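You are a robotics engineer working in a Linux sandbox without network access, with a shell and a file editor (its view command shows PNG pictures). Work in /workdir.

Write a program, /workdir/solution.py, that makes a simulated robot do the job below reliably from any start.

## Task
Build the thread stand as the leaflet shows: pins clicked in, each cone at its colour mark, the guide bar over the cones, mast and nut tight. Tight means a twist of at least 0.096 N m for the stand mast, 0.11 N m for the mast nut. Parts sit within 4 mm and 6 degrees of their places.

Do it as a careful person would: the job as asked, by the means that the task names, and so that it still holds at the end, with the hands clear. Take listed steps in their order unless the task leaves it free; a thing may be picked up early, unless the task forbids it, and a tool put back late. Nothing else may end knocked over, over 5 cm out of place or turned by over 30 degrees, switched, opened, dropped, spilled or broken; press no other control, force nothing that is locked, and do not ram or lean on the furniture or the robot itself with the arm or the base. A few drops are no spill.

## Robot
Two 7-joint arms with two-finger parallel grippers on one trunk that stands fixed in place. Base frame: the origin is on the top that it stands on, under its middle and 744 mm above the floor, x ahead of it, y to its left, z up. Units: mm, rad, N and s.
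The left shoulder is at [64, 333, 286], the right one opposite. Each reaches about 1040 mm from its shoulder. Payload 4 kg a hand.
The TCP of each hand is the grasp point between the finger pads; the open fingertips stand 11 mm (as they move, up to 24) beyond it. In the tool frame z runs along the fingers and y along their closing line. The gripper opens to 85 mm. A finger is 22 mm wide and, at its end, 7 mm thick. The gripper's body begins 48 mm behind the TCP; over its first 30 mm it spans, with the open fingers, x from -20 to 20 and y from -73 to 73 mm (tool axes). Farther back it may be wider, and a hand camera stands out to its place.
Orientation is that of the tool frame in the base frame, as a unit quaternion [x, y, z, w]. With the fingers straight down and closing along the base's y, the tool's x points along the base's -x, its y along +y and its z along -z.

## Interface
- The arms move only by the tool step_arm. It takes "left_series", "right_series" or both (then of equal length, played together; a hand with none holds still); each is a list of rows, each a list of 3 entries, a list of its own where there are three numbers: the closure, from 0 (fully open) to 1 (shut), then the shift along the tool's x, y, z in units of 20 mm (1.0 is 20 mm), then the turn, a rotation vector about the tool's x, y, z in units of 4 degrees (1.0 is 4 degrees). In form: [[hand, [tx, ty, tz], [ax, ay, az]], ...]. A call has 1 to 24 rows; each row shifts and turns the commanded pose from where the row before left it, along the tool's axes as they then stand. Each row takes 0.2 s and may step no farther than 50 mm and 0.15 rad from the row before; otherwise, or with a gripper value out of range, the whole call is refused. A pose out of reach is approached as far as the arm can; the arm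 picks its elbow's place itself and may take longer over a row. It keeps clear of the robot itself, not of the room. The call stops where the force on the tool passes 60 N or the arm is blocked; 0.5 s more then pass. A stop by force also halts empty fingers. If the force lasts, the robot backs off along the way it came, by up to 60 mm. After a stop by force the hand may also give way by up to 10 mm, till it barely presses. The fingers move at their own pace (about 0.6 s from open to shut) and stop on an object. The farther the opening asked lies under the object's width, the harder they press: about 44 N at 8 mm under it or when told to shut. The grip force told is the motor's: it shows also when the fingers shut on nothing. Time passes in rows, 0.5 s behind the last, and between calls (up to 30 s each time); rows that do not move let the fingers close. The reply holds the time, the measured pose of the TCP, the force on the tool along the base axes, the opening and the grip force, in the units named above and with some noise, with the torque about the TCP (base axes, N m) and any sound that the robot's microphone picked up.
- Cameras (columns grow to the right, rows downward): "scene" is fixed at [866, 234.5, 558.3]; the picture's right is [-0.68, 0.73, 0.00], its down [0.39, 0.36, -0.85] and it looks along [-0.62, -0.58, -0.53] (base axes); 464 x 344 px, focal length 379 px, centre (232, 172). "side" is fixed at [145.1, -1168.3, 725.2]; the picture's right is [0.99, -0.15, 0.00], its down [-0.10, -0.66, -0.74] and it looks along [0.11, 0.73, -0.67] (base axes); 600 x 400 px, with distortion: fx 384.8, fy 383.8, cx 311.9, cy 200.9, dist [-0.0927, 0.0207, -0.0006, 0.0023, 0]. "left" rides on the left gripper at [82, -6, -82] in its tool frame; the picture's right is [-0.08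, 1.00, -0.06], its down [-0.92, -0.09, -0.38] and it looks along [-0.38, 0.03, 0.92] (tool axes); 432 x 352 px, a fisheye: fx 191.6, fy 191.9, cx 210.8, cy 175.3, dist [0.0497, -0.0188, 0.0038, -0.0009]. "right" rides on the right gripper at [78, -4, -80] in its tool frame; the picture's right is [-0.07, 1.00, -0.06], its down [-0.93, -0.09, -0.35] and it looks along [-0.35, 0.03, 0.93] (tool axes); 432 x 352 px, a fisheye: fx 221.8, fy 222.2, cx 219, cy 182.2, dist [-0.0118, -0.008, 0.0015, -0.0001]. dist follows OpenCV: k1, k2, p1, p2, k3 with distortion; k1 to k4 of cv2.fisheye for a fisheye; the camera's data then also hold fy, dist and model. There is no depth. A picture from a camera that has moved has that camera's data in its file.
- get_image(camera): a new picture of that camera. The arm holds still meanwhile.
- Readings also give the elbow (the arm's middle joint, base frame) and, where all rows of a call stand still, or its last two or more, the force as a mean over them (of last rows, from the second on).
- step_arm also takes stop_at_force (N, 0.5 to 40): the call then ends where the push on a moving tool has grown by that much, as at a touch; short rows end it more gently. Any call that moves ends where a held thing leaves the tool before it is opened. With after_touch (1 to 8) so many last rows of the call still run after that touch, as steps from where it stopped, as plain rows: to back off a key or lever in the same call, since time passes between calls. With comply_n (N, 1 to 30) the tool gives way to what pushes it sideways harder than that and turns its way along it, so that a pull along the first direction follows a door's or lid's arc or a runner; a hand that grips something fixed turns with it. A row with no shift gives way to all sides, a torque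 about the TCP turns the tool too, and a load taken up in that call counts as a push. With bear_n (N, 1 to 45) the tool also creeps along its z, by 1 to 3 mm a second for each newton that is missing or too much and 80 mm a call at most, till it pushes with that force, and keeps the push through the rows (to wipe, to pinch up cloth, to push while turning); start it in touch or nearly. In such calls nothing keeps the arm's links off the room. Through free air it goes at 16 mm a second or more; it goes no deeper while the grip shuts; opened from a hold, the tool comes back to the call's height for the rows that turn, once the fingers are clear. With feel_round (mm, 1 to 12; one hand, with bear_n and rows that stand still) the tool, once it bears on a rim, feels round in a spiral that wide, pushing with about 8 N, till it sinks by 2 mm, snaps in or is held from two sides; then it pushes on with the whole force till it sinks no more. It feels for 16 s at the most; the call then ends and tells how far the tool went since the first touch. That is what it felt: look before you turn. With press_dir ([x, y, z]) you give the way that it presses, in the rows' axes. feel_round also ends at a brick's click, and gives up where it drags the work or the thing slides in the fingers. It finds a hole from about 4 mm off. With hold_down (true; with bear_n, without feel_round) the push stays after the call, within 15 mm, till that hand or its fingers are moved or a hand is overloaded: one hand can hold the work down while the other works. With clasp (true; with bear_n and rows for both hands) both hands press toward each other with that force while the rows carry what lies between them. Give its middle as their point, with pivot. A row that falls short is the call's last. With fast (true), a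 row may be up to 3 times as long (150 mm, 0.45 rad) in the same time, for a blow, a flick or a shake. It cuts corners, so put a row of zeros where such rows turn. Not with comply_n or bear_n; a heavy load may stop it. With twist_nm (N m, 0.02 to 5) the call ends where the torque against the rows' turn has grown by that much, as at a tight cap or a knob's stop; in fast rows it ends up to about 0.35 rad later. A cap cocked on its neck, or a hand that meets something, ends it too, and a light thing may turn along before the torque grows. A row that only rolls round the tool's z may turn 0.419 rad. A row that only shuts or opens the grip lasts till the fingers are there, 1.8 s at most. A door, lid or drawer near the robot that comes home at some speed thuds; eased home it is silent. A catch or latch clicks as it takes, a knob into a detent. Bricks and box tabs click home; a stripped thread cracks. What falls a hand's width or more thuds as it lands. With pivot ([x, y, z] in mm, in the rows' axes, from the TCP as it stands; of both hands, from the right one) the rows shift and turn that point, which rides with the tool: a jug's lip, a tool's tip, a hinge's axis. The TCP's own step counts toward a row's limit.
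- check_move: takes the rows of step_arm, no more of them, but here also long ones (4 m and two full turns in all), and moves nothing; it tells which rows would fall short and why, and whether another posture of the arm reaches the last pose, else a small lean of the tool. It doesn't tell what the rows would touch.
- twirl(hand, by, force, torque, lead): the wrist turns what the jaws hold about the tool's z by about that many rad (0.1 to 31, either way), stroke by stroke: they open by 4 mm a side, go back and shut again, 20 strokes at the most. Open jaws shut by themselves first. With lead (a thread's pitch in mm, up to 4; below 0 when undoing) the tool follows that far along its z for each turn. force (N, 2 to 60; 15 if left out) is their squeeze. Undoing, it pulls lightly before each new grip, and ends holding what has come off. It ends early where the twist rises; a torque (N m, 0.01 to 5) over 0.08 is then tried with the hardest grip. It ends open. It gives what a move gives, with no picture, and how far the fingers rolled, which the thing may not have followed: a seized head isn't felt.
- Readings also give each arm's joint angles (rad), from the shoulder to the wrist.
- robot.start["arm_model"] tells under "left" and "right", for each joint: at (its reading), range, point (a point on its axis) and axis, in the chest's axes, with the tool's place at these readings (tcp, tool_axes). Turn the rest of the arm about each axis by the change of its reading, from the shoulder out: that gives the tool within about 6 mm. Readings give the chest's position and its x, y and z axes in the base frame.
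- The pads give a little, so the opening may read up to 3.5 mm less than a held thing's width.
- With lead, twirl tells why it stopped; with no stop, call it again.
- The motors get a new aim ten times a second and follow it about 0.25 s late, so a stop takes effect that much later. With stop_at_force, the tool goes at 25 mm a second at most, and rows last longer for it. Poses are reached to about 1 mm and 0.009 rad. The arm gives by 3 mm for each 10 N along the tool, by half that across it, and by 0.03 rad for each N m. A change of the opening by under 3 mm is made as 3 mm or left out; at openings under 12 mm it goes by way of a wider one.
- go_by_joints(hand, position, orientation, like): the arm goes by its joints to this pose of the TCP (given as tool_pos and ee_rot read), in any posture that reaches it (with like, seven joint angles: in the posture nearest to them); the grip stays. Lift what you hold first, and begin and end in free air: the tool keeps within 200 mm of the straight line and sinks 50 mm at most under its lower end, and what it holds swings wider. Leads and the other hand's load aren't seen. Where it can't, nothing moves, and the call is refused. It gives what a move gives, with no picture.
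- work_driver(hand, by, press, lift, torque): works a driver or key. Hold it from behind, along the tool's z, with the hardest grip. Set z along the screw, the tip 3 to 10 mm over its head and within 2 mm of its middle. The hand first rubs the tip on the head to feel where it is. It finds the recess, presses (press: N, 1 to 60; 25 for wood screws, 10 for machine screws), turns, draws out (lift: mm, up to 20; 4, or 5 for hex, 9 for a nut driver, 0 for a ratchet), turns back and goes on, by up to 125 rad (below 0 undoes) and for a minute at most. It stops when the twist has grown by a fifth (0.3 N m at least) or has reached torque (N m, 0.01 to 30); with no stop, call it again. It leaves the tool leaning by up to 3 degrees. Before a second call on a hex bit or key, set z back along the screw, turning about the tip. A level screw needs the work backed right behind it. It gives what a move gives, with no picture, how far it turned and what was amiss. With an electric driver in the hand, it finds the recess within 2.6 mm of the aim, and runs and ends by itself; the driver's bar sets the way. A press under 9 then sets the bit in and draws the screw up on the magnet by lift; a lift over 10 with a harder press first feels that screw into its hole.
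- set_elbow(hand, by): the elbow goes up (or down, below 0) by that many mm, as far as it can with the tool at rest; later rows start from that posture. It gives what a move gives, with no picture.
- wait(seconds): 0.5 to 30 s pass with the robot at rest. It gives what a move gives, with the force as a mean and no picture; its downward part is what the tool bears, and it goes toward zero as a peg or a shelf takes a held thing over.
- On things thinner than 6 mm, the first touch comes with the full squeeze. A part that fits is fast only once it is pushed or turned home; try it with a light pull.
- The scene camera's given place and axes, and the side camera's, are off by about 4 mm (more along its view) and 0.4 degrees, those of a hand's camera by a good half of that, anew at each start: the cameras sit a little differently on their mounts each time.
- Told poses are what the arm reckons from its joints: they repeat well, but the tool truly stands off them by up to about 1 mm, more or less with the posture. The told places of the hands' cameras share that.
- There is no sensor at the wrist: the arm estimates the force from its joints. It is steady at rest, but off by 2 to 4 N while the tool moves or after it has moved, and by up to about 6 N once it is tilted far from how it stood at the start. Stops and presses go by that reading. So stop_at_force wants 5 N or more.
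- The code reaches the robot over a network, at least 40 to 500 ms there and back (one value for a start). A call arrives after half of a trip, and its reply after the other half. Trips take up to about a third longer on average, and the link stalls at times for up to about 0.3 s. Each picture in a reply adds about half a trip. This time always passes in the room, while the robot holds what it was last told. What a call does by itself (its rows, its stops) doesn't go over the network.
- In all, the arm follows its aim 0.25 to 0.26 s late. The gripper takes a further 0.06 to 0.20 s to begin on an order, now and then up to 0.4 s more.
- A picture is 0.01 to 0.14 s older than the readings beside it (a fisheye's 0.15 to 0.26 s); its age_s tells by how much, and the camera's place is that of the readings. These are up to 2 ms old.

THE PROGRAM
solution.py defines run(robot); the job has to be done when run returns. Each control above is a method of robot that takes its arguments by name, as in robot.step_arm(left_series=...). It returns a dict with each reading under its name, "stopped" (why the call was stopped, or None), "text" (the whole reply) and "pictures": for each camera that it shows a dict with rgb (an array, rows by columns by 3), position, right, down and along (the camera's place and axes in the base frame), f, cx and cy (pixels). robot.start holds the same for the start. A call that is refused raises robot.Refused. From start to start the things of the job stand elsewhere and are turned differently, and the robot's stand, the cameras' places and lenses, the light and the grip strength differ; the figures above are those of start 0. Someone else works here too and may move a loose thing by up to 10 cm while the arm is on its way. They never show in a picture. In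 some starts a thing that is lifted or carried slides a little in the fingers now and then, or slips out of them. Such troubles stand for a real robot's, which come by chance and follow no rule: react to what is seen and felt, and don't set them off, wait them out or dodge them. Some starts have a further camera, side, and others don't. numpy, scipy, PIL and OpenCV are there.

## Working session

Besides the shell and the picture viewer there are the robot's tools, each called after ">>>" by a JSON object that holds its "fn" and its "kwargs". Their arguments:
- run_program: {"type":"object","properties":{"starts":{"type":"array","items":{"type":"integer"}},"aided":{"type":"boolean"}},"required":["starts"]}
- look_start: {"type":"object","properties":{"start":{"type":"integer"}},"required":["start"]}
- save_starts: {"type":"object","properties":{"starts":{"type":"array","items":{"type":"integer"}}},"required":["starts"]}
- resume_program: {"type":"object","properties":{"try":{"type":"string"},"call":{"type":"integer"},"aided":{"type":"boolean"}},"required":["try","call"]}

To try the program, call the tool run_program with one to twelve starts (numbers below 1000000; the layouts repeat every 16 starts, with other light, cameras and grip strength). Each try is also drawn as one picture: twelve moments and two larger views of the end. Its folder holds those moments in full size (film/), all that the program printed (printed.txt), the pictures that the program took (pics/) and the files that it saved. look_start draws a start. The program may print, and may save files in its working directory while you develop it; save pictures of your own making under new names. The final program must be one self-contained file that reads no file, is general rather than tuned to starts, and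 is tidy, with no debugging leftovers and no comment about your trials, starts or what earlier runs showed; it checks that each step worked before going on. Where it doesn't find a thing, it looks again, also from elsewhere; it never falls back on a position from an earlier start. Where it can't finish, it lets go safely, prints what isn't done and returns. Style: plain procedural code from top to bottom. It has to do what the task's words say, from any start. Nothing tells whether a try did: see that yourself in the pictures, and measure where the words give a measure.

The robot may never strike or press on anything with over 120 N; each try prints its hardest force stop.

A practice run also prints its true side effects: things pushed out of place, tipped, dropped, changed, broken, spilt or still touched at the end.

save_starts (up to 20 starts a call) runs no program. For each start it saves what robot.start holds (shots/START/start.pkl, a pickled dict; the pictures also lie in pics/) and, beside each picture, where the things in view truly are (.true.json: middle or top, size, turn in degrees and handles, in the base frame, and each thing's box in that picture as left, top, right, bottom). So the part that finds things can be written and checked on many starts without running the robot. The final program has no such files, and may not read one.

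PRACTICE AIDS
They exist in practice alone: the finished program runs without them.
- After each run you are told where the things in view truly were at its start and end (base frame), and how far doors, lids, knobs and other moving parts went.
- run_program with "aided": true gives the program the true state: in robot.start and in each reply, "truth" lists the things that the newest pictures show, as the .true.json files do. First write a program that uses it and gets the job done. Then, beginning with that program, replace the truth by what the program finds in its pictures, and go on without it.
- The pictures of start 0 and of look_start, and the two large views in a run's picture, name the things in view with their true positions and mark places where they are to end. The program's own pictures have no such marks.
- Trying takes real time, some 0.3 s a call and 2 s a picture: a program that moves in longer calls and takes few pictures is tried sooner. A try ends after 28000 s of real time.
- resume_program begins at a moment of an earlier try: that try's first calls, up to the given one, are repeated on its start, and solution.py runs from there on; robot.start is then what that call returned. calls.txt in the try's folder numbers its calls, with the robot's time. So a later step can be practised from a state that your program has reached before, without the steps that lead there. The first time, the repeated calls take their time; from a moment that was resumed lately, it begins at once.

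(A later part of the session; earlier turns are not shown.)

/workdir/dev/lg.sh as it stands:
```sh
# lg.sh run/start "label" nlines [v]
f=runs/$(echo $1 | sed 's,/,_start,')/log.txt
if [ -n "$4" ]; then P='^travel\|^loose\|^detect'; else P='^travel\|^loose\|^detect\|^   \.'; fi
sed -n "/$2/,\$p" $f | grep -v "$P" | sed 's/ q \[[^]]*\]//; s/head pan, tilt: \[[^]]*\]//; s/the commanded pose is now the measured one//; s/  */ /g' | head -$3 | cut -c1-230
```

>>> {"fn": "run_program", "kwargs": {"starts": [32,33,34,35,36,37,38,39,40,41,42,47]}}

```text
start 32: the program ran to its end; ended at 1426 s after 725 calls; force stops 0; side effects: none; picture: runs/016_start32/film.png
truly, at the start (base frame, mm): thread stand base middle [199.0, -378.0, 15.0], turned 79.0 degrees; felt pad middle [210.0, -756.0, 9.0], turned -97.0 degrees; cone holder middle [114.0, -791.0, 25.0], turned -56.0 degrees; blue thread cone middle [389.0, -156.0, 53.0], turned 165.0 degrees; felt pad middle [221.0, -670.0, 9.0], turned -97.0 degrees; cone holder middle [124.0, -735.0, 25.0], turned 39.0 degrees; white thread cone middle [397.0, -74.0, 53.0], turned 42.0 degrees; felt pad middle [292.0, -766.0, 9.0], turned -97.0 degrees; cone holder middle [148.0, -660.0, 25.0], turned -100.0 degrees; red thread cone middle [323.0, -15.0, 53.0], turned 61.0 degrees; felt pad middle [303.0, -681.0, 9.0], turned -97.0 degrees; cone holder middle [132.0, -599.0, 25.0], turned 152.0 degrees; yellow thread cone middle [305.0, -147.0, 53.0], turned -117.0 degrees; thread guide bar middle [333.0, 40.0, 16.0], turned 171.0 degrees; spool pin middle [68.0, -787.0, 51.0], turned 146.0 degrees; spool pin middle [76.0, -726.0, 51.0], turned 17.0 degrees
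truly, at the end (base frame, mm): thread stand base middle [199.0, -378.0, 15.0], turned 79.0 degrees; felt pad middle [223.0, -258.0, 23.0], turned -21.0 degrees; cone holder middle [223.0, -258.0, 47.0], turned 49.0 degrees; blue thread cone middle [175.0, -499.0, 75.0], turned 79.0 degrees; felt pad middle [176.0, -500.0, 23.0], turned -100.0 degrees; cone holder middle [176.0, -499.0, 47.0], turned 57.0 degrees; white thread cone middle [189.0, -427.0, 75.0], turned -44.0 degrees; felt pad middle [209.0, -329.0, 23.0], turned 5.0 degrees; cone holder middle [208.0, -330.0, 47.0], turned 9.0 degrees; red thread cone middle [207.0, -330.0, 75.0], turned 50.0 degrees; felt pad middle [189.0, -428.0, 23.0], turned -99.0 degrees; cone holder middle [190.0, -428.0, 47.0], turned 156.0 degrees; yellow thread cone middle [222.0, -258.0, 75.0], turned -128.0 degrees; thread guide bar middle [199.0, -379.0, 195.0], turned 80.0 degrees; spool pin middle [175.0, -499.0, 49.0], turned -165.0 degrees; spool pin middle [189.0, -427.0, 49.0], turned 66.0 degrees
Setback with the holder: the holder is not where it was
The thread stand is built.

start 33: the program ran to its end; ended at 3495 s after 2236 calls; force stops 0; side effects: stand pad0 on the floor; picture: runs/016_start33/film.png
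truly, at the start (base frame, mm): thread stand base middle [223.0, -400.0, 13.0], turned 86.0 degrees; felt pad middle [271.0, -756.0, 7.0], turned -90.0 degrees; cone holder middle [202.0, -794.0, 24.0], turned -68.0 degrees; blue thread cone middle [363.0, -108.0, 52.0], turned 142.0 degrees; felt pad middle [270.0, -667.0, 7.0], turned -90.0 degrees; cone holder middle [191.0, -716.0, 24.0], turned 67.0 degrees; white thread cone middle [366.0, -18.0, 52.0], turned 10.0 degrees; felt pad middle [355.0, -755.0, 7.0], turned -90.0 degrees; cone holder middle [198.0, -668.0, 24.0], turned 148.0 degrees; red thread cone middle [272.0, -49.0, 52.0], turned 10.0 degrees; felt pad middle [354.0, -667.0, 7.0], turned -90.0 degrees; cone holder middle [192.0, -607.0, 24.0], turned 75.0 degrees; yellow thread cone middle [285.0, -139.0, 52.0], turned 44.0 degrees; thread guide bar middle [244.0, 27.0, 15.0], turned -167.0 degrees; spool pin middle [153.0, -805.0, 50.0], turned -179.0 degrees; spool pin middle [131.0, -744.0, 50.0], turned 0.0 degrees
truly, at the end (base frame, mm): thread stand base middle [223.0, -400.0, 13.0], turned 86.0 degrees; felt pad middle [645.0, -414.0, -741.0], turned -7.0 degrees; cone holder middle [202.0, -794.0, 24.0], turned -68.0 degrees; blue thread cone middle [363.0, -108.0, 52.0], turned 142.0 degrees; felt pad middle [213.0, -525.0, 21.0], turned -94.0 degrees; cone holder middle [191.0, -716.0, 24.0], turned 67.0 degrees; white thread cone middle [366.0, -18.0, 52.0], turned 10.0 degrees; felt pad middle [227.0, -349.0, 21.0], turned 11.0 degrees; cone holder middle [198.0, -668.0, 24.0], turned 148.0 degrees; red thread cone middle [272.0, -49.0, 52.0], turned 10.0 degrees; felt pad middle [219.0, -451.0, 21.0], turned -109.0 degrees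; cone holder middle [192.0, -607.0, 24.0], turned 75.0 degrees; yellow thread cone middle [285.0, -139.0, 52.0], turned 44.0 degrees; thread guide bar middle [244.0, 27.0, 15.0], turned -167.0 degrees; spool pin middle [214.0, -525.0, 48.0], turned -153.0 degrees; spool pin middle [230.0, -275.0, 48.0], turned 86.0 degrees
Setback with the pad: the pad is not on its seat
Setback with the pad: no pad for this seat is in sight
Setback with the pad: no pad for this seat is in sight
Setback with the pad: no pad for this seat is in sight
Setback with the pad: no pad for this seat is in sight
Setback with the pad: no pad for this seat is in sight
Setback with the pad: no pad for this seat is in sight
Setback with the pad: no pad for this seat is in sight
Setback with the pad: no pad for this seat is in sight
Not done: the pad could not be fitted. Still to fit: pad, holder, holder, holder, holder, cone, cone, cone, cone, bar, nut.

start 34: the program ran to its end; ended at 1570 s after 906 calls; force stops 1, the hardest at 60 N; side effects: none; picture: runs/016_start34/film.png
truly, at the start (base frame, mm): thread stand base middle [187.0, -379.0, 12.0], turned 85.0 degrees; felt pad middle [224.0, -755.0, 6.0], turned -97.0 degrees; cone holder middle [169.0, -802.0, 22.0], turned -99.0 degrees; blue thread cone middle [325.0, -149.0, 50.0], turned -99.0 degrees; felt pad middle [235.0, -669.0, 6.0], turned -97.0 degrees; cone holder middle [145.0, -738.0, 22.0], turned 75.0 degrees; white thread cone middle [252.0, -46.0, 50.0], turned -53.0 degrees; felt pad middle [306.0, -765.0, 6.0], turned -97.0 degrees; cone holder middle [160.0, -662.0, 22.0], turned 12.0 degrees; red thread cone middle [319.0, -51.0, 50.0], turned -175.0 degrees; felt pad middle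 [317.0, -679.0, 6.0], turned -97.0 degrees; cone holder middle [142.0, -615.0, 22.0], turned 103.0 degrees; yellow thread cone middle [247.0, -121.0, 50.0], turned 164.0 degrees; thread guide bar middle [265.0, 44.0, 14.0], turned -8.0 degrees; spool pin middle [110.0, -792.0, 48.0], turned -118.0 degrees; spool pin middle [111.0, -724.0, 48.0], turned 146.0 degrees
truly, at the end (base frame, mm): thread stand base middle [187.0, -379.0, 12.0], turned 85.0 degrees; felt pad middle [199.0, -256.0, 20.0], turned 69.0 degrees; cone holder middle [176.0, -502.0, 44.0], turned -71.0 degrees; blue thread cone middle [175.0, -500.0, 72.0], turned 40.0 degrees; felt pad middle [177.0, -502.0, 20.0], turned -99.0 degrees; cone holder middle [198.0, -257.0, 44.0], turned -179.0 degrees; white thread cone middle [183.0, -429.0, 72.0], turned -134.0 degrees; felt pad middle [192.0, -329.0, 20.0], turned 24.0 degrees; cone holder middle [192.0, -329.0, 44.0], turned 130.0 degrees; red thread cone middle [191.0, -328.0, 72.0], turned -180.0 degrees; felt pad middle [183.0, -429.0, 20.0], turned -97.0 degrees; cone holder middle [183.0, -429.0, 44.0], turned 131.0 degrees; yellow thread cone middle [199.0, -256.0, 72.0], turned 144.0 degrees; thread guide bar middle [188.0, -380.0, 193.0], turned -94.0 degrees; spool pin middle [183.0, -429.0, 46.0], turned -54.0 degrees; spool pin middle [199.0, -257.0, 46.0], turned -111.0 degrees
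Setback with the cone: the cone is not in the fingers
Setback with the cone: the cone is not in the fingers
Setback with the nut: the nut is not in the fingers
Setback with the nut: the nut is not in the fingers
The thread stand is built.

start 35: the program ran to its end; ended at 1140 s after 689 calls; force stops 0; side effects: none; picture: runs/016_start35/film.png
truly, at the start (base frame, mm): thread stand base middle [213.0, -370.0, 12.0], turned 78.0 degrees; felt pad middle [206.0, -754.0, 6.0], turned -97.0 degrees; cone holder middle [101.0, -798.0, 22.0], turned -152.0 degrees; blue thread cone middle [373.0, -178.0, 49.0], turned -104.0 degrees; felt pad middle [217.0, -669.0, 6.0], turned -97.0 degrees; cone holder middle [127.0, -729.0, 22.0], turned -68.0 degrees; white thread cone middle [360.0, -62.0, 49.0], turned 66.0 degrees; felt pad middle [287.0, -764.0, 6.0], turned -97.0 degrees; cone holder middle [116.0, -677.0, 22.0], turned -124.0 degrees; red thread cone middle [275.0, -162.0, 49.0], turned -118.0 degrees; felt pad middle [298.0, -679.0, 6.0], turned -97.0 degrees; cone holder middle [127.0, -613.0, 22.0], turned 143.0 degrees; yellow thread cone middle [297.0, -69.0, 49.0], turned 61.0 degrees; thread guide bar middle [291.0, 4.0, 13.0], turned -5.0 degrees; spool pin middle [66.0, -785.0, 47.0], turned 21.0 degrees; spool pin middle [74.0, -725.0, 47.0], turned -98.0 degrees
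truly, at the end (base frame, mm): thread stand base middle [212.0, -370.0, 12.0], turned 78.0 degrees; felt pad middle [238.0, -251.0, 19.0], turned -26.0 degrees; cone holder middle [222.0, -321.0, 43.0], turned -34.0 degrees; blue thread cone middle [187.0, -488.0, 71.0], turned 169.0 degrees; felt pad middle [188.0, -489.0, 19.0], turned -101.0 degrees; cone holder middle [188.0, -488.0, 43.0], turned -47.0 degrees; white thread cone middle [202.0, -418.0, 71.0], turned -35.0 degrees; felt pad middle [222.0, -322.0, 19.0], turned -12.0 degrees; cone holder middle [237.0, -251.0, 43.0], turned -33.0 degrees; red thread cone middle [222.0, -322.0, 71.0], turned -130.0 degrees; felt pad middle [203.0, -418.0, 19.0], turned -101.0 degrees; cone holder middle [202.0, -417.0, 43.0], turned 161.0 degrees; yellow thread cone middle [238.0, -251.0, 71.0], turned 49.0 degrees; thread guide bar middle [213.0, -369.0, 190.0], turned -100.0 degrees; spool pin middle [188.0, -489.0, 45.0], turned 53.0 degrees; spool pin middle [202.0, -418.0, 45.0], turned -51.0 degrees
The thread stand is built.

start 36: the program ran to its end; ended at 1268 s after 588 calls; force stops 0; side effects: none; picture: runs/016_start36/film.png
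truly, at the start (base frame, mm): thread stand base middle [197.0, 309.0, 16.0], turned 98.0 degrees; felt pad middle [289.0, -53.0, 11.0], turned -80.0 degrees; cone holder middle [254.0, -105.0, 26.0], turned -92.0 degrees; blue thread cone middle [272.0, 536.0, 53.0], turned -169.0 degrees; felt pad middle [274.0, 30.0, 11.0], turned -80.0 degrees; cone holder middle [236.0, -37.0, 26.0], turned 111.0 degrees; white thread cone middle [205.0, 621.0, 53.0], turned -174.0 degrees; felt pad middle [368.0, -39.0, 11.0], turned -80.0 degrees; cone holder middle [212.0, 17.0, 26.0], turned 28.0 degrees; red thread cone middle [282.0, 601.0, 53.0], turned -21.0 degrees; felt pad middle [353.0, 44.0, 11.0], turned -80.0 degrees; cone holder middle [210.0, 63.0, 26.0], turned -86.0 degrees; yellow thread cone middle [212.0, 552.0, 53.0], turned -140.0 degrees; thread guide bar middle [191.0, 696.0, 18.0], turned -4.0 degrees; spool pin middle [167.0, -124.0, 51.0], turned -143.0 degrees; spool pin middle [156.0, -65.0, 51.0], turned 30.0 degrees
truly, at the end (base frame, mm): thread stand base middle [197.0, 309.0, 16.0], turned 98.0 degrees; felt pad middle [289.0, -53.0, 11.0], turned -80.0 degrees; cone holder middle [254.0, -105.0, 26.0], turned -92.0 degrees; blue thread cone middle [272.0, 536.0, 53.0], turned -169.0 degrees; felt pad middle [274.0, 30.0, 11.0], turned -80.0 degrees; cone holder middle [236.0, -37.0, 26.0], turned 111.0 degrees; white thread cone middle [205.0, 621.0, 53.0], turned -174.0 degrees; felt pad middle [368.0, -39.0, 11.0], turned -80.0 degrees; cone holder middle [212.0, 17.0, 26.0], turned 28.0 degrees; red thread cone middle [282.0, 601.0, 53.0], turned -21.0 degrees; felt pad middle [353.0, 44.0, 11.0], turned -80.0 degrees; cone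 holder middle [210.0, 63.0, 26.0], turned -86.0 degrees; yellow thread cone middle [212.0, 552.0, 53.0], turned -140.0 degrees; thread guide bar middle [191.0, 696.0, 18.0], turned -4.0 degrees; spool pin middle [167.0, -124.0, 51.0], turned -136.0 degrees; spool pin middle [204.0, 261.0, 49.0], turned 68.0 degrees
Setback with the pin: the pin is not where it was
Setback with the pin: the fingers did not close on the pin
Setback with the pin: it found no way there; nothing moved
Setback with the pin: it found no way there; nothing moved
Setback with the pin: it found no way there; nothing moved
Setback with the pin: it found no way there; nothing moved
Setback with the pin: it found no way there; nothing moved
Setback with the pin: it found no way there; nothing moved
Setback with the pin: it found no way there; nothing moved
Not done: the pin could not be fitted. Still to fit: pin, pin, pad, pad, pad, pad, holder, holder, holder, holder, cone, cone, cone, cone, bar, nut.

start 37: the program ran to its end; ended at 591 s after 291 calls; force stops 0; side effects: none; picture: runs/016_start37/film.png
truly, at the start (base frame, mm): thread stand base middle [201.0, -376.0, 11.0], turned 80.0 degrees; felt pad middle [172.0, -735.0, 5.0], turned -103.0 degrees; cone holder middle [83.0, -754.0, 21.0], turned 179.0 degrees; blue thread cone middle [295.0, -118.0, 49.0], turned 78.0 degrees; felt pad middle [192.0, -649.0, 5.0], turned -103.0 degrees; cone holder middle [104.0, -714.0, 21.0], turned -93.0 degrees; white thread cone middle [313.0, -8.0, 49.0], turned 97.0 degrees; felt pad middle [255.0, -754.0, 5.0], turned -103.0 degrees; cone holder middle [127.0, -632.0, 21.0], turned -59.0 degrees; red thread cone middle [408.0, -38.0, 49.0], turned 13.0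 degrees; felt pad middle [274.0, -668.0, 5.0], turned -103.0 degrees; cone holder middle [121.0, -579.0, 21.0], turned 179.0 degrees; yellow thread cone middle [375.0, -125.0, 49.0], turned -47.0 degrees; thread guide bar middle [342.0, 49.0, 12.0], turned 159.0 degrees; spool pin middle [6.0, -742.0, 47.0], turned 179.0 degrees; spool pin middle [62.0, -685.0, 47.0], turned 147.0 degrees
truly, at the end (base frame, mm): thread stand base middle [201.0, -376.0, 11.0], turned 80.0 degrees; felt pad middle [172.0, -735.0, 5.0], turned -103.0 degrees; cone holder middle [83.0, -754.0, 21.0], turned 179.0 degrees; blue thread cone middle [295.0, -118.0, 49.0], turned 78.0 degrees; felt pad middle [192.0, -649.0, 5.0], turned -103.0 degrees; cone holder middle [104.0, -714.0, 21.0], turned -93.0 degrees; white thread cone middle [313.0, -8.0, 49.0], turned 97.0 degrees; felt pad middle [255.0, -754.0, 5.0], turned -103.0 degrees; cone holder middle [127.0, -632.0, 21.0], turned -59.0 degrees; red thread cone middle [408.0, -38.0, 49.0], turned 13.0 degrees; felt pad middle [274.0, -668.0, 5.0], turned -103.0 degrees; cone holder middle [121.0, -579.0, 21.0], turned 179.0 degrees; yellow thread cone middle [375.0, -125.0, 49.0], turned -47.0 degrees; thread guide bar middle [342.0, 49.0, 12.0], turned 159.0 degrees; spool pin middle [210.0, -326.0, 45.0], turned -57.0 degrees; spool pin middle [192.0, -427.0, 45.0], turned -178.0 degrees
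Setback with the pin: the pin is not in the fingers
Setback with the pin: no grip suits the pin
Setback with the pin: no grip suits the pin
Setback with the pin: no grip suits the pin
Setback with the pin: no grip suits the pin
Setback with the pin: no grip suits the pin
Setback with the pin: no grip suits the pin
Setback with the pin: no grip suits the pin
Setback with the pin: no grip suits the pin
Setback with the pin: no grip suits the pin
Not done: the pin could not be fitted. Still to fit: pin, pad, pad, pad, pad, holder, holder, holder, holder, cone, cone, cone, cone, bar, nut.

start 38: the program ran to its end; ended at 1378 s after 718 calls; force stops 0; side effects: none; picture: runs/016_start38/film.png
truly, at the start (base frame, mm): thread stand base middle [222.0, 341.0, 10.0], turned 100.0 degrees; felt pad middle [311.0, -3.0, 4.0], turned -78.0 degrees; cone holder middle [264.0, -43.0, 20.0], turned 11.0 degrees; blue thread cone middle [303.0, 633.0, 47.0], turned 46.0 degrees; felt pad middle [293.0, 80.0, 4.0], turned -78.0 degrees; cone holder middle [222.0, -19.0, 20.0], turned -145.0 degrees; white thread cone middle [188.0, 710.0, 47.0], turned -64.0 degrees; felt pad middle [390.0, 14.0, 4.0], turned -78.0 degrees; cone holder middle [214.0, 63.0, 20.0], turned -28.0 degrees; red thread cone middle [287.0, 696.0, 47.0], turned 101.0 degrees; felt pad middle [372.0, 97.0, 4.0], turned -78.0 degrees; cone holder middle [228.0, 128.0, 20.0], turned -175.0 degrees; yellow thread cone middle [210.0, 617.0, 47.0], turned 110.0 degrees; thread guide bar middle [167.0, 768.0, 11.0], turned -169.0 degrees; spool pin middle [210.0, -72.0, 45.0], turned -53.0 degrees; spool pin middle [157.0, -16.0, 45.0], turned -149.0 degrees
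truly, at the end (base frame, mm): thread stand base middle [222.0, 341.0, 10.0], turned 100.0 degrees; felt pad middle [200.0, 459.0, 18.0], turned 86.0 degrees; cone holder middle [213.0, 389.0, 41.0], turned 126.0 degrees; blue thread cone middle [243.0, 223.0, 69.0], turned -34.0 degrees; felt pad middle [244.0, 223.0, 18.0], turned -66.0 degrees; cone holder middle [243.0, 223.0, 41.0], turned -120.0 degrees; white thread cone middle [231.0, 293.0, 69.0], turned -174.0 degrees; felt pad middle [213.0, 389.0, 18.0], turned 11.0 degrees; cone holder middle [230.0, 293.0, 41.0], turned -4.0 degrees; red thread cone middle [213.0, 389.0, 69.0], turned 96.0 degrees; felt pad middle [231.0, 293.0, 18.0], turned -79.0 degrees; cone holder middle [200.0, 458.0, 41.0], turned -90.0 degrees; yellow thread cone middle [199.0, 458.0, 69.0], turned 105.0 degrees; thread guide bar middle [222.0, 340.0, 186.0], turned 103.0 degrees; spool pin middle [200.0, 459.0, 43.0], turned 62.0 degrees; spool pin middle [231.0, 293.0, 43.0], turned -93.0 degrees
Setback with the nut: the nut is not where it was
The thread stand is built.

start 39: the program ran to its end; ended at 1302 s after 765 calls; force stops 0; side effects: none; picture: runs/016_start39/film.png
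truly, at the start (base frame, mm): thread stand base middle [248.0, 299.0, 10.0], turned 96.0 degrees; felt pad middle [339.0, -41.0, 4.0], turned -76.0 degrees; cone holder middle [272.0, -89.0, 20.0], turned 79.0 degrees; blue thread cone middle [263.0, 557.0, 48.0], turned -77.0 degrees; felt pad middle [318.0, 43.0, 4.0], turned -76.0 degrees; cone holder middle [274.0, -38.0, 20.0], turned 103.0 degrees; white thread cone middle [246.0, 629.0, 48.0], turned -119.0 degrees; felt pad middle [419.0, -21.0, 4.0], turned -76.0 degrees; cone holder middle [240.0, -6.0, 20.0], turned 85.0 degrees; red thread cone middle [168.0, 539.0, 48.0], turned -74.0 degrees; felt pad middle [398.0, 63.0, 4.0], turned -76.0 degrees; cone holder middle [246.0, 87.0, 20.0], turned 154.0 degrees; yellow thread cone middle [142.0, 600.0, 48.0], turned 99.0 degrees; thread guide bar middle [122.0, 683.0, 9.0], turned 1.0 degrees; spool pin middle [220.0, -121.0, 45.0], turned 140.0 degrees; spool pin middle [205.0, -62.0, 45.0], turned 23.0 degrees
truly, at the end (base frame, mm): thread stand base middle [248.0, 299.0, 10.0], turned 96.0 degrees; felt pad middle [235.0, 421.0, 18.0], turned -26.0 degrees; cone holder middle [261.0, 178.0, 42.0], turned 101.0 degrees; blue thread cone middle [262.0, 178.0, 70.0], turned -160.0 degrees; felt pad middle [262.0, 178.0, 18.0], turned -83.0 degrees; cone holder middle [253.0, 251.0, 42.0], turned 119.0 degrees; white thread cone middle [253.0, 251.0, 70.0], turned 142.0 degrees; felt pad middle [243.0, 349.0, 18.0], turned 7.0 degrees; cone holder middle [242.0, 348.0, 42.0], turned -159.0 degrees; red thread cone middle [243.0, 349.0, 70.0], turned -97.0 degrees; felt pad middle [253.0, 250.0, 18.0], turned -60.0 degrees; cone holder middle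 [235.0, 420.0, 42.0], turned -127.0 degrees; yellow thread cone middle [234.0, 421.0, 70.0], turned 60.0 degrees; thread guide bar middle [248.0, 299.0, 189.0], turned -83.0 degrees; spool pin middle [262.0, 178.0, 43.0], turned 177.0 degrees; spool pin middle [235.0, 421.0, 43.0], turned 120.0 degrees
Setback with the pad: the pad is not in the fingers
The thread stand is built.

start 40: the program ran to its end; ended at 1235 s after 718 calls; force stops 0; side effects: none; picture: runs/016_start40/film.png
truly, at the start (base frame, mm): thread stand base middle [214.0, 307.0, 17.0], turned 102.0 degrees; felt pad middle [340.0, -28.0, 11.0], turned -78.0 degrees; cone holder middle [260.0, -95.0, 27.0], turned -52.0 degrees; blue thread cone middle [263.0, 695.0, 56.0], turned 101.0 degrees; felt pad middle [322.0, 59.0, 11.0], turned -78.0 degrees; cone holder middle [233.0, -31.0, 27.0], turned -83.0 degrees; white thread cone middle [203.0, 530.0, 56.0], turned 44.0 degrees; felt pad middle [422.0, -11.0, 11.0], turned -78.0 degrees; cone holder middle [243.0, 20.0, 27.0], turned 80.0 degrees; red thread cone middle [166.0, 650.0, 56.0], turned 95.0 degrees; felt pad middle [405.0, 76.0, 11.0], turned -78.0 degrees; cone holder middle [230.0, 75.0, 27.0], turned -21.0 degrees; yellow thread cone middle [272.0, 587.0, 56.0], turned 48.0 degrees; thread guide bar middle [143.0, 713.0, 19.0], turned 19.0 degrees; spool pin middle [213.0, -105.0, 53.0], turned -132.0 degrees; spool pin middle [201.0, -43.0, 53.0], turned -62.0 degrees
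truly, at the end (base frame, mm): thread stand base middle [214.0, 307.0, 17.0], turned 102.0 degrees; felt pad middle [188.0, 430.0, 25.0], turned -3.0 degrees; cone holder middle [203.0, 357.0, 50.0], turned 66.0 degrees; blue thread cone middle [241.0, 184.0, 79.0], turned 9.0 degrees; felt pad middle [240.0, 184.0, 25.0], turned -70.0 degrees; cone holder middle [241.0, 184.0, 50.0], turned -43.0 degrees; white thread cone middle [224.0, 259.0, 79.0], turned -48.0 degrees; felt pad middle [203.0, 357.0, 25.0], turned 23.0 degrees; cone holder middle [187.0, 430.0, 50.0], turned -176.0 degrees; red thread cone middle [203.0, 357.0, 79.0], turned 77.0 degrees; felt pad middle [226.0, 257.0, 25.0], turned -93.0 degrees; cone holder middle [225.0, 257.0, 50.0], turned 4.0 degrees; yellow thread cone middle [187.0, 429.0, 79.0], turned 45.0 degrees; thread guide bar middle [214.0, 307.0, 201.0], turned -75.0 degrees; spool pin middle [225.0, 257.0, 52.0], turned -90.0 degrees; spool pin middle [241.0, 184.0, 52.0], turned -19.0 degrees
Setback with the cone: the cone is not where it was
The thread stand is built.

start 41: the program ran to its end; ended at 1486 s after 785 calls; force stops 1, the hardest at 60 N; side effects: none; picture: runs/016_start41/film.png
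truly, at the start (base frame, mm): thread stand base middle [303.0, -620.0, 9.0], turned 85.0 degrees; felt pad middle [380.0, -956.0, 3.0], turned -87.0 degrees; cone holder middle [320.0, -1001.0, 19.0], turned 78.0 degrees; blue thread cone middle [427.0, -249.0, 46.0], turned 50.0 degrees; felt pad middle [375.0, -872.0, 3.0], turned -87.0 degrees; cone holder middle [283.0, -951.0, 19.0], turned -69.0 degrees; white thread cone middle [439.0, -313.0, 46.0], turned 97.0 degrees; felt pad middle [459.0, -951.0, 3.0], turned -87.0 degrees; cone holder middle [292.0, -896.0, 19.0], turned 160.0 degrees; red thread cone middle [364.0, -306.0, 46.0], turned -146.0 degrees; felt pad middle [455.0, -868.0, 3.0], turned -87.0 degrees; cone holder middle [314.0, -828.0, 19.0], turned 139.0 degrees; yellow thread cone middle [338.0, -228.0, 46.0], turned -24.0 degrees; thread guide bar middle [345.0, -155.0, 10.0], turned 170.0 degrees; spool pin middle [271.0, -1018.0, 43.0], turned 55.0 degrees; spool pin middle [247.0, -951.0, 43.0], turned 40.0 degrees
truly, at the end (base frame, mm): thread stand base middle [303.0, -620.0, 9.0], turned 85.0 degrees; felt pad middle [314.0, -502.0, 16.0], turned 10.0 degrees; cone holder middle [314.0, -501.0, 40.0], turned 167.0 degrees; blue thread cone middle [292.0, -738.0, 67.0], turned -13.0 degrees; felt pad middle [308.0, -572.0, 16.0], turned -5.0 degrees; cone holder middle [308.0, -571.0, 40.0], turned -42.0 degrees; white thread cone middle [299.0, -667.0, 67.0], turned 62.0 degrees; felt pad middle [293.0, -738.0, 16.0], turned -110.0 degrees; cone holder middle [292.0, -738.0, 40.0], turned 170.0 degrees; red thread cone middle [308.0, -572.0, 67.0], turned 133.0 degrees; felt pad middle [299.0, -667.0, 16.0], turned -94.0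 degrees; cone holder middle [299.0, -668.0, 40.0], turned 153.0 degrees; yellow thread cone middle [313.0, -500.0, 67.0], turned -89.0 degrees; thread guide bar middle [304.0, -620.0, 183.0], turned 87.0 degrees; spool pin middle [299.0, -668.0, 41.0], turned 170.0 degrees; spool pin middle [314.0, -501.0, 41.0], turned 79.0 degrees
Setback with the cone: the cone is not where it was
The thread stand is built.

start 42: the program ran to its end; ended at 1162 s after 682 calls; force stops 0; side effects: none; picture: runs/016_start42/film.png
truly, at the start (base frame, mm): thread stand base middle [207.0, -474.0, 15.0], turned 92.0 degrees; felt pad middle [241.0, -817.0, 10.0], turned -89.0 degrees; cone holder middle [160.0, -881.0, 25.0], turned 89.0 degrees; blue thread cone middle [290.0, -92.0, 52.0], turned -159.0 degrees; felt pad middle [240.0, -733.0, 10.0], turned -89.0 degrees; cone holder middle [165.0, -814.0, 25.0], turned 6.0 degrees; white thread cone middle [221.0, -183.0, 52.0], turned 89.0 degrees; felt pad middle [321.0, -815.0, 10.0], turned -89.0 degrees; cone holder middle [174.0, -755.0, 25.0], turned 41.0 degrees; red thread cone middle [320.0, -182.0, 52.0], turned 53.0 degrees; felt pad middle [319.0, -732.0, 10.0], turned -89.0 degrees; cone holder middle [187.0, -688.0, 25.0], turned -86.0 degrees; yellow thread cone middle [229.0, -96.0, 52.0], turned 163.0 degrees; thread guide bar middle [230.0, -35.0, 16.0], turned 11.0 degrees; spool pin middle [111.0, -866.0, 49.0], turned 57.0 degrees; spool pin middle [110.0, -807.0, 49.0], turned 143.0 degrees
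truly, at the end (base frame, mm): thread stand base middle [207.0, -474.0, 15.0], turned 92.0 degrees; felt pad middle [205.0, -426.0, 22.0], turned 1.0 degrees; cone holder middle [203.0, -356.0, 46.0], turned 158.0 degrees; blue thread cone middle [210.0, -592.0, 73.0], turned 97.0 degrees; felt pad middle [204.0, -355.0, 22.0], turned -40.0 degrees; cone holder middle [206.0, -426.0, 46.0], turned 124.0 degrees; white thread cone middle [207.0, -522.0, 73.0], turned -30.0 degrees; felt pad middle [211.0, -593.0, 22.0], turned -104.0 degrees; cone holder middle [208.0, -521.0, 46.0], turned 71.0 degrees; red thread cone middle [206.0, -426.0, 73.0], turned 69.0 degrees; felt pad middle [209.0, -522.0, 22.0], turned -89.0 degrees; cone holder middle [210.0, -592.0, 46.0], turned -70.0 degrees; yellow thread cone middle [202.0, -356.0, 73.0], turned 135.0 degrees; thread guide bar middle [207.0, -474.0, 189.0], turned -86.0 degrees; spool pin middle [208.0, -522.0, 47.0], turned -167.0 degrees; spool pin middle [206.0, -426.0, 47.0], turned -96.0 degrees
The thread stand is built.

start 47: the program ran to its end; ended at 509 s after 272 calls; force stops 0; side effects: none; picture: runs/016_start47/film.png
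truly, at the start (base frame, mm): thread stand base middle [168.0, -394.0, 12.0], turned 87.0 degrees; felt pad middle [273.0, -773.0, 6.0], turned -83.0 degrees; cone holder middle [187.0, -827.0, 22.0], turned 21.0 degrees; blue thread cone middle [344.0, -34.0, 49.0], turned 35.0 degrees; felt pad middle [263.0, -688.0, 6.0], turned -83.0 degrees; cone holder middle [201.0, -757.0, 22.0], turned 20.0 degrees; white thread cone middle [263.0, -71.0, 49.0], turned -34.0 degrees; felt pad middle [354.0, -763.0, 6.0], turned -83.0 degrees; cone holder middle [170.0, -723.0, 22.0], turned 131.0 degrees; red thread cone middle [268.0, -144.0, 49.0], turned 136.0 degrees; felt pad middle [344.0, -678.0, 6.0], turned -83.0 degrees; cone holder middle [175.0, -642.0, 22.0], turned 116.0 degrees; yellow thread cone middle [336.0, -137.0, 49.0], turned 85.0 degrees; thread guide bar middle [251.0, 33.0, 13.0], turned 7.0 degrees; spool pin middle [145.0, -837.0, 47.0], turned -21.0 degrees; spool pin middle [138.0, -776.0, 47.0], turned 64.0 degrees
truly, at the end (base frame, mm): thread stand base middle [168.0, -394.0, 12.0], turned 87.0 degrees; felt pad middle [273.0, -773.0, 6.0], turned -83.0 degrees; cone holder middle [187.0, -827.0, 22.0], turned 21.0 degrees; blue thread cone middle [344.0, -34.0, 49.0], turned 35.0 degrees; felt pad middle [263.0, -688.0, 6.0], turned -83.0 degrees; cone holder middle [201.0, -757.0, 22.0], turned 20.0 degrees; white thread cone middle [263.0, -71.0, 49.0], turned -34.0 degrees; felt pad middle [354.0, -763.0, 6.0], turned -83.0 degrees; cone holder middle [170.0, -723.0, 22.0], turned 131.0 degrees; red thread cone middle [268.0, -144.0, 49.0], turned 136.0 degrees; felt pad middle [344.0, -678.0, 6.0], turned -83.0 degrees;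 cone holder middle [175.0, -642.0, 22.0], turned 116.0 degrees; yellow thread cone middle [336.0, -137.0, 49.0], turned 85.0 degrees; thread guide bar middle [251.0, 33.0, 13.0], turned 7.0 degrees; spool pin middle [145.0, -837.0, 47.0], turned -21.0 degrees; spool pin middle [170.0, -346.0, 45.0], turned 164.0 degrees
Setback with the pin: the pin is not where it was
Setback with the pin: no grip suits the pin
Setback with the pin: no grip suits the pin
Setback with the pin: no grip suits the pin
Setback with the pin: no grip suits the pin
Setback with the pin: no grip suits the pin
Setback with the pin: no grip suits the pin
Setback with the pin: no grip suits the pin
Setback with the pin: no grip suits the pin
Setback with the pin: no grip suits the pin
Not done: the pin could not be fitted. Still to fit: pin, pad, pad, pad, pad, holder, holder, holder, holder, cone, cone, cone, cone, bar, nut.
```

```bash
cd /workdir; grep -n "SETBACK" runs/016_start{33,36,37,47}/log.txt | awk -F: '{print $1":"$2":"$3}' | uniq -f1 | head -20; sh dev/lg.sh 016/33 "===== pad 128.0 0" 48 v
```

```text
runs/016_start33/log.txt:600:SETBACK the pad is not on its seat
runs/016_start33/log.txt:933:SETBACK no pad for this seat is in sight
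runs/016_start36/log.txt:318:SETBACK the pin is not where it was
runs/016_start36/log.txt:484:SETBACK the fingers did not close on the pin
runs/016_start36/log.txt:774:SETBACK it found no way there; nothing moved
runs/016_start37/log.txt:256:SETBACK the pin is not in the fingers
runs/016_start37/log.txt:410:SETBACK no grip suits the pin
runs/016_start47/log.txt:308:SETBACK the pin is not where it was
runs/016_start47/log.txt:385:SETBACK no grip suits the pin
===== pad 128.0 0
 wall 77987
plan pad 19.41 lean -32.0 tilt 0.0 True [ 8.87 125.19 15.69]
 . 597.0 r [271.5, -755.4, 71.1] F [-1.1, 1.1, 2.8] g 63.2 0.0
 . 597.8 r [271.4, -755.4, 51.8] F [0.2, 1.5, 2.0] g 63.6 0.1
 . 598.6 r [271.7, -755.4, 51.1] F [0.1, 1.2, 2.1] g 63.2 0.0
 view 46
hover pad 0.8 [-0.62 0.07 0. ]
 . 599.6 r [270.3, -755.7, 44.3] F [0.7, 0.9, 1.3] g 63.2 0.0
 . 600.7 r [271.2, -755.5, 28.9] F [-0.5, 1.4, 0.6] g 63.2 0.0
 . 603.0 r [271.0, -755.6, 24.1] F [0.0, 0.6, 2.4] g 63.6 0.7 stopped in row 7 (right hand): the force on the tool changed by as much as was asked; the commanded pose now lies on the row's line, as far along as the tool got
floor [ 0.19 -0.04 -2.92]
 . 603.8 r [271.1, -755.8, 27.3] F [-0.4, 0.7, 0.7] g 63.2 0.0
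 . 604.9 r [271.0, -755.7, 27.1] F [-0.5, 0.8, 0.7] g 52.9 21.2
gap 52.9 52.94 21.2
 . 605.9 r [271.4, -755.6, 57.0] F [0.0, 1.6, 2.6] g 52.9 20.8
 . 606.7 r [270.7, -754.5, 76.9] F [0.4, 0.2, 2.8] g 52.9 21.5
 . 609.3 r [318.1, -469.0, 122.0] F [-1.3, -1.1, 2.5] g 52.9 21.3
 . 611.7 r [233.1, -273.8, 148.9] F [0.8, 1.2, 1.0] g 52.9 21.4
 . 612.5 r [232.9, -273.8, 148.8] F [0.7, 1.2, 1.0] g 52.9 21.0
 . 613.2 r [232.9, -273.8, 148.8] F [0.8, 1.1, 1.0] g 52.9 21.4
 view 47
stand 0.78 [ 0.28 -1.45 0. ] 0.04
held 0.65 [-0.35 0.2 0. ] free 0.65 [ 0.09 0.24 -0.64] [53.23 0.45 85.53]
 . 614.7 r [233.6, -274.6, 131.2] F [-1.7, -0.2, 1.5] g 52.9 21.4
 . 615.5 r [232.9, -275.2, 125.9] F [-0.4, 0.1, 1.1] g 52.9 21.1
 . 616.2 r [233.7, -274.4, 122.9] F [0.3, 0.6, 1.2] g 52.9 20.9
off [0.27 0.58 3.52]
 . 617.5 r [232.9, -275.6, 102.6] F [0.4, -0.1, 0.1] g 46.4 0.1 stopped in row 1 (right hand): the held thing left the tool; 
 . 618.6 r [233.0, -275.6, 102.6] F [0.2, 0.3, 0.1] g 63.6 0.0
 . 619.6 r [232.8, -275.5, 147.4] F [-0.1, 1.0, 0.6] g 63.6 0.0
 . 620.4 r [232.9, -275.5, 146.9] F [-0.4, 1.1, 0.7] g 63.6 0.1
 view 48
stand 0.78 [-0.02 0.15 0. ] 0.0
placed 0.03 [0.04 0.12 0.71] [0. 0. 0.] high 0.05 23.02
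 . 623.1 r [207.4, -267.9, 81.2] F [-0.3, 1.0, 0.6] g 63.6 0.1
 . 623.9 r [207.5, -268.0, 80.1] F [0.4, 0.7, 0.6] g 63.6 0.1
 . 624.6 r [207.6, -267.9, 80.2] F [0.3, 0.6, 0.7] g 63.6 0.1
 view 49
 . 625.8 r [207.3, -268.4, 140.2] F [0.3, 0.7, 1.5] g 63.6 0.1
 . 628.5 r [216.3, -294.6, 140.8] F [-1.5, 2.1, -0.1] g 63.6 0.1
 . 629.6 r [216.1, -295.2, 80.1] F [0.1, 1.1, 1.2] g 63.6 0.1
 . 630.4 r [216.1, -295.2, 80.5] F [0.3, 0.9, 1.4] g 63.6 0.1
 view 50
placed 0.03 [-0.4 0.2 -0.27] [0. 0. 0.] high 0.02 0.03
SETBACK the pad is not on its seat
 . 631.5 r [215.9, -295.3, 130.8] F [-0.1, 2.0, -1.1] g 63.6 0.0
===== pad 128.0 1
```

```bash
cd /workdir/dev && cat R.py Z.py | head -90; python R.py 2 2 016/33:46,47,48,49
```

```text
from S import *
import sys,os
class Run:
    def __init__(s,name):
        s.dir=f'/workdir/runs/{name}'; s.recs=[]
        with open(s.dir+'/dev.pkl','rb') as f:
            while True:
                try: s.recs.append(pickle.load(f))
                except EOFError: break
        s.vs=[x for t,x in s.recs if t=='view']; s.jobs=[x for t,x in s.recs if t=='job']; s.shows={}
        for t,x in s.recs:
            if t=='show': s.shows.setdefault(x[0],[]).extend(x[1])
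        s.files=[f for f in sorted(glob.glob(s.dir+'/pics/*.png'),key=lambda f:int(f.split('/')[-1].split('_')[0])) if '/000_' not in f]
        s.scale=s.jobs[0][2]['scale'] if s.jobs else .96
    def part(s,p):
        if p is None: return None
        return dict(p,outline=new_part(p['kind'],s.scale,0,0)['outline'] if p.get('kind','base')!='base' else base_outline(s.scale))
    def job(s,i):
        arm,j=s.vs[i]; j=dict(j,arm=dict(arm,robot=Fake(0)))
        for k in('loose','built'): j[k]=[s.part(p) for p in j[k]]
        for k in('base','held'): j[k]=s.part(j[k])
        return j
    def view(s,i):
        arm=s.vs[i][0]
        return make_view(load(s.files[i]),arm['mount'],[b@arm['axes'].T+arm['place'] for b in finger_boxes(arm['gap'])])
if __name__=='__main__':
    # R.py cols scale run:idx,idx,a-b[:raw] ...
    cols,scale=int(sys.argv[1]),float(sys.argv[2]);ims=[]
    for a in sys.argv[3:]:
        name,sel,*raw=a.split(':');r=Run(name.replace('/','_start'))
        for x in sel.split(','):
            for i in (range(int(x.split('-')[0]),int(x.split('-')[1])+1) if '-' in x else [int(x)]):
                v=r.view(i);im=cv2.resize(v['rgb'].astype(np.uint8),None,fx=2,fy=2,interpolation=cv2.INTER_CUBIC)
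                if not raw: im=draw(v,[(r.part(p)['outline'],p['origin'],p['axes']) for p in r.shows.get(i,[])],2,im)
                cv2.putText(im,f'{name} {i}',(4,24),0,0.8,(0,255,0),2);ims.append(im)
    sheet(ims,cols,'/workdir/dev/a.png',scale/2)
from R import *
# Z.py cols zoom gamma run:idx:x0,y0,x1,y1[:raw] ...
cols,z,g=int(sys.argv[1]),int(sys.argv[2]),float(sys.argv[3]);ims=[]
for a in sys.argv[4:]:
    name,sel,box,*raw=a.split(':');r=Run(name.replace('/','_start'));x0,y0,x1,y1=[int(t)*z for t in box.split(',')]
    for i in map(int,sel.split(',')):
        v=r.view(i);im=cv2.resize((255*(v['rgb']/255)**g).astype(np.uint8),None,fx=z,fy=z,interpolation=cv2.INTER_CUBIC)
        if not raw: im=draw(v,[(r.part(p)['outline'],p['origin'],p['axes']) for p in r.shows.get(i,[])],z,im)
        im=im[y0:y1,x0:x1].copy();cv2.putText(im,f'{name} {i}',(4,14),0,0.5,(0,255,0),1);ims.append(im)
sheet(ims,cols,'/workdir/dev/a.png',1)
```

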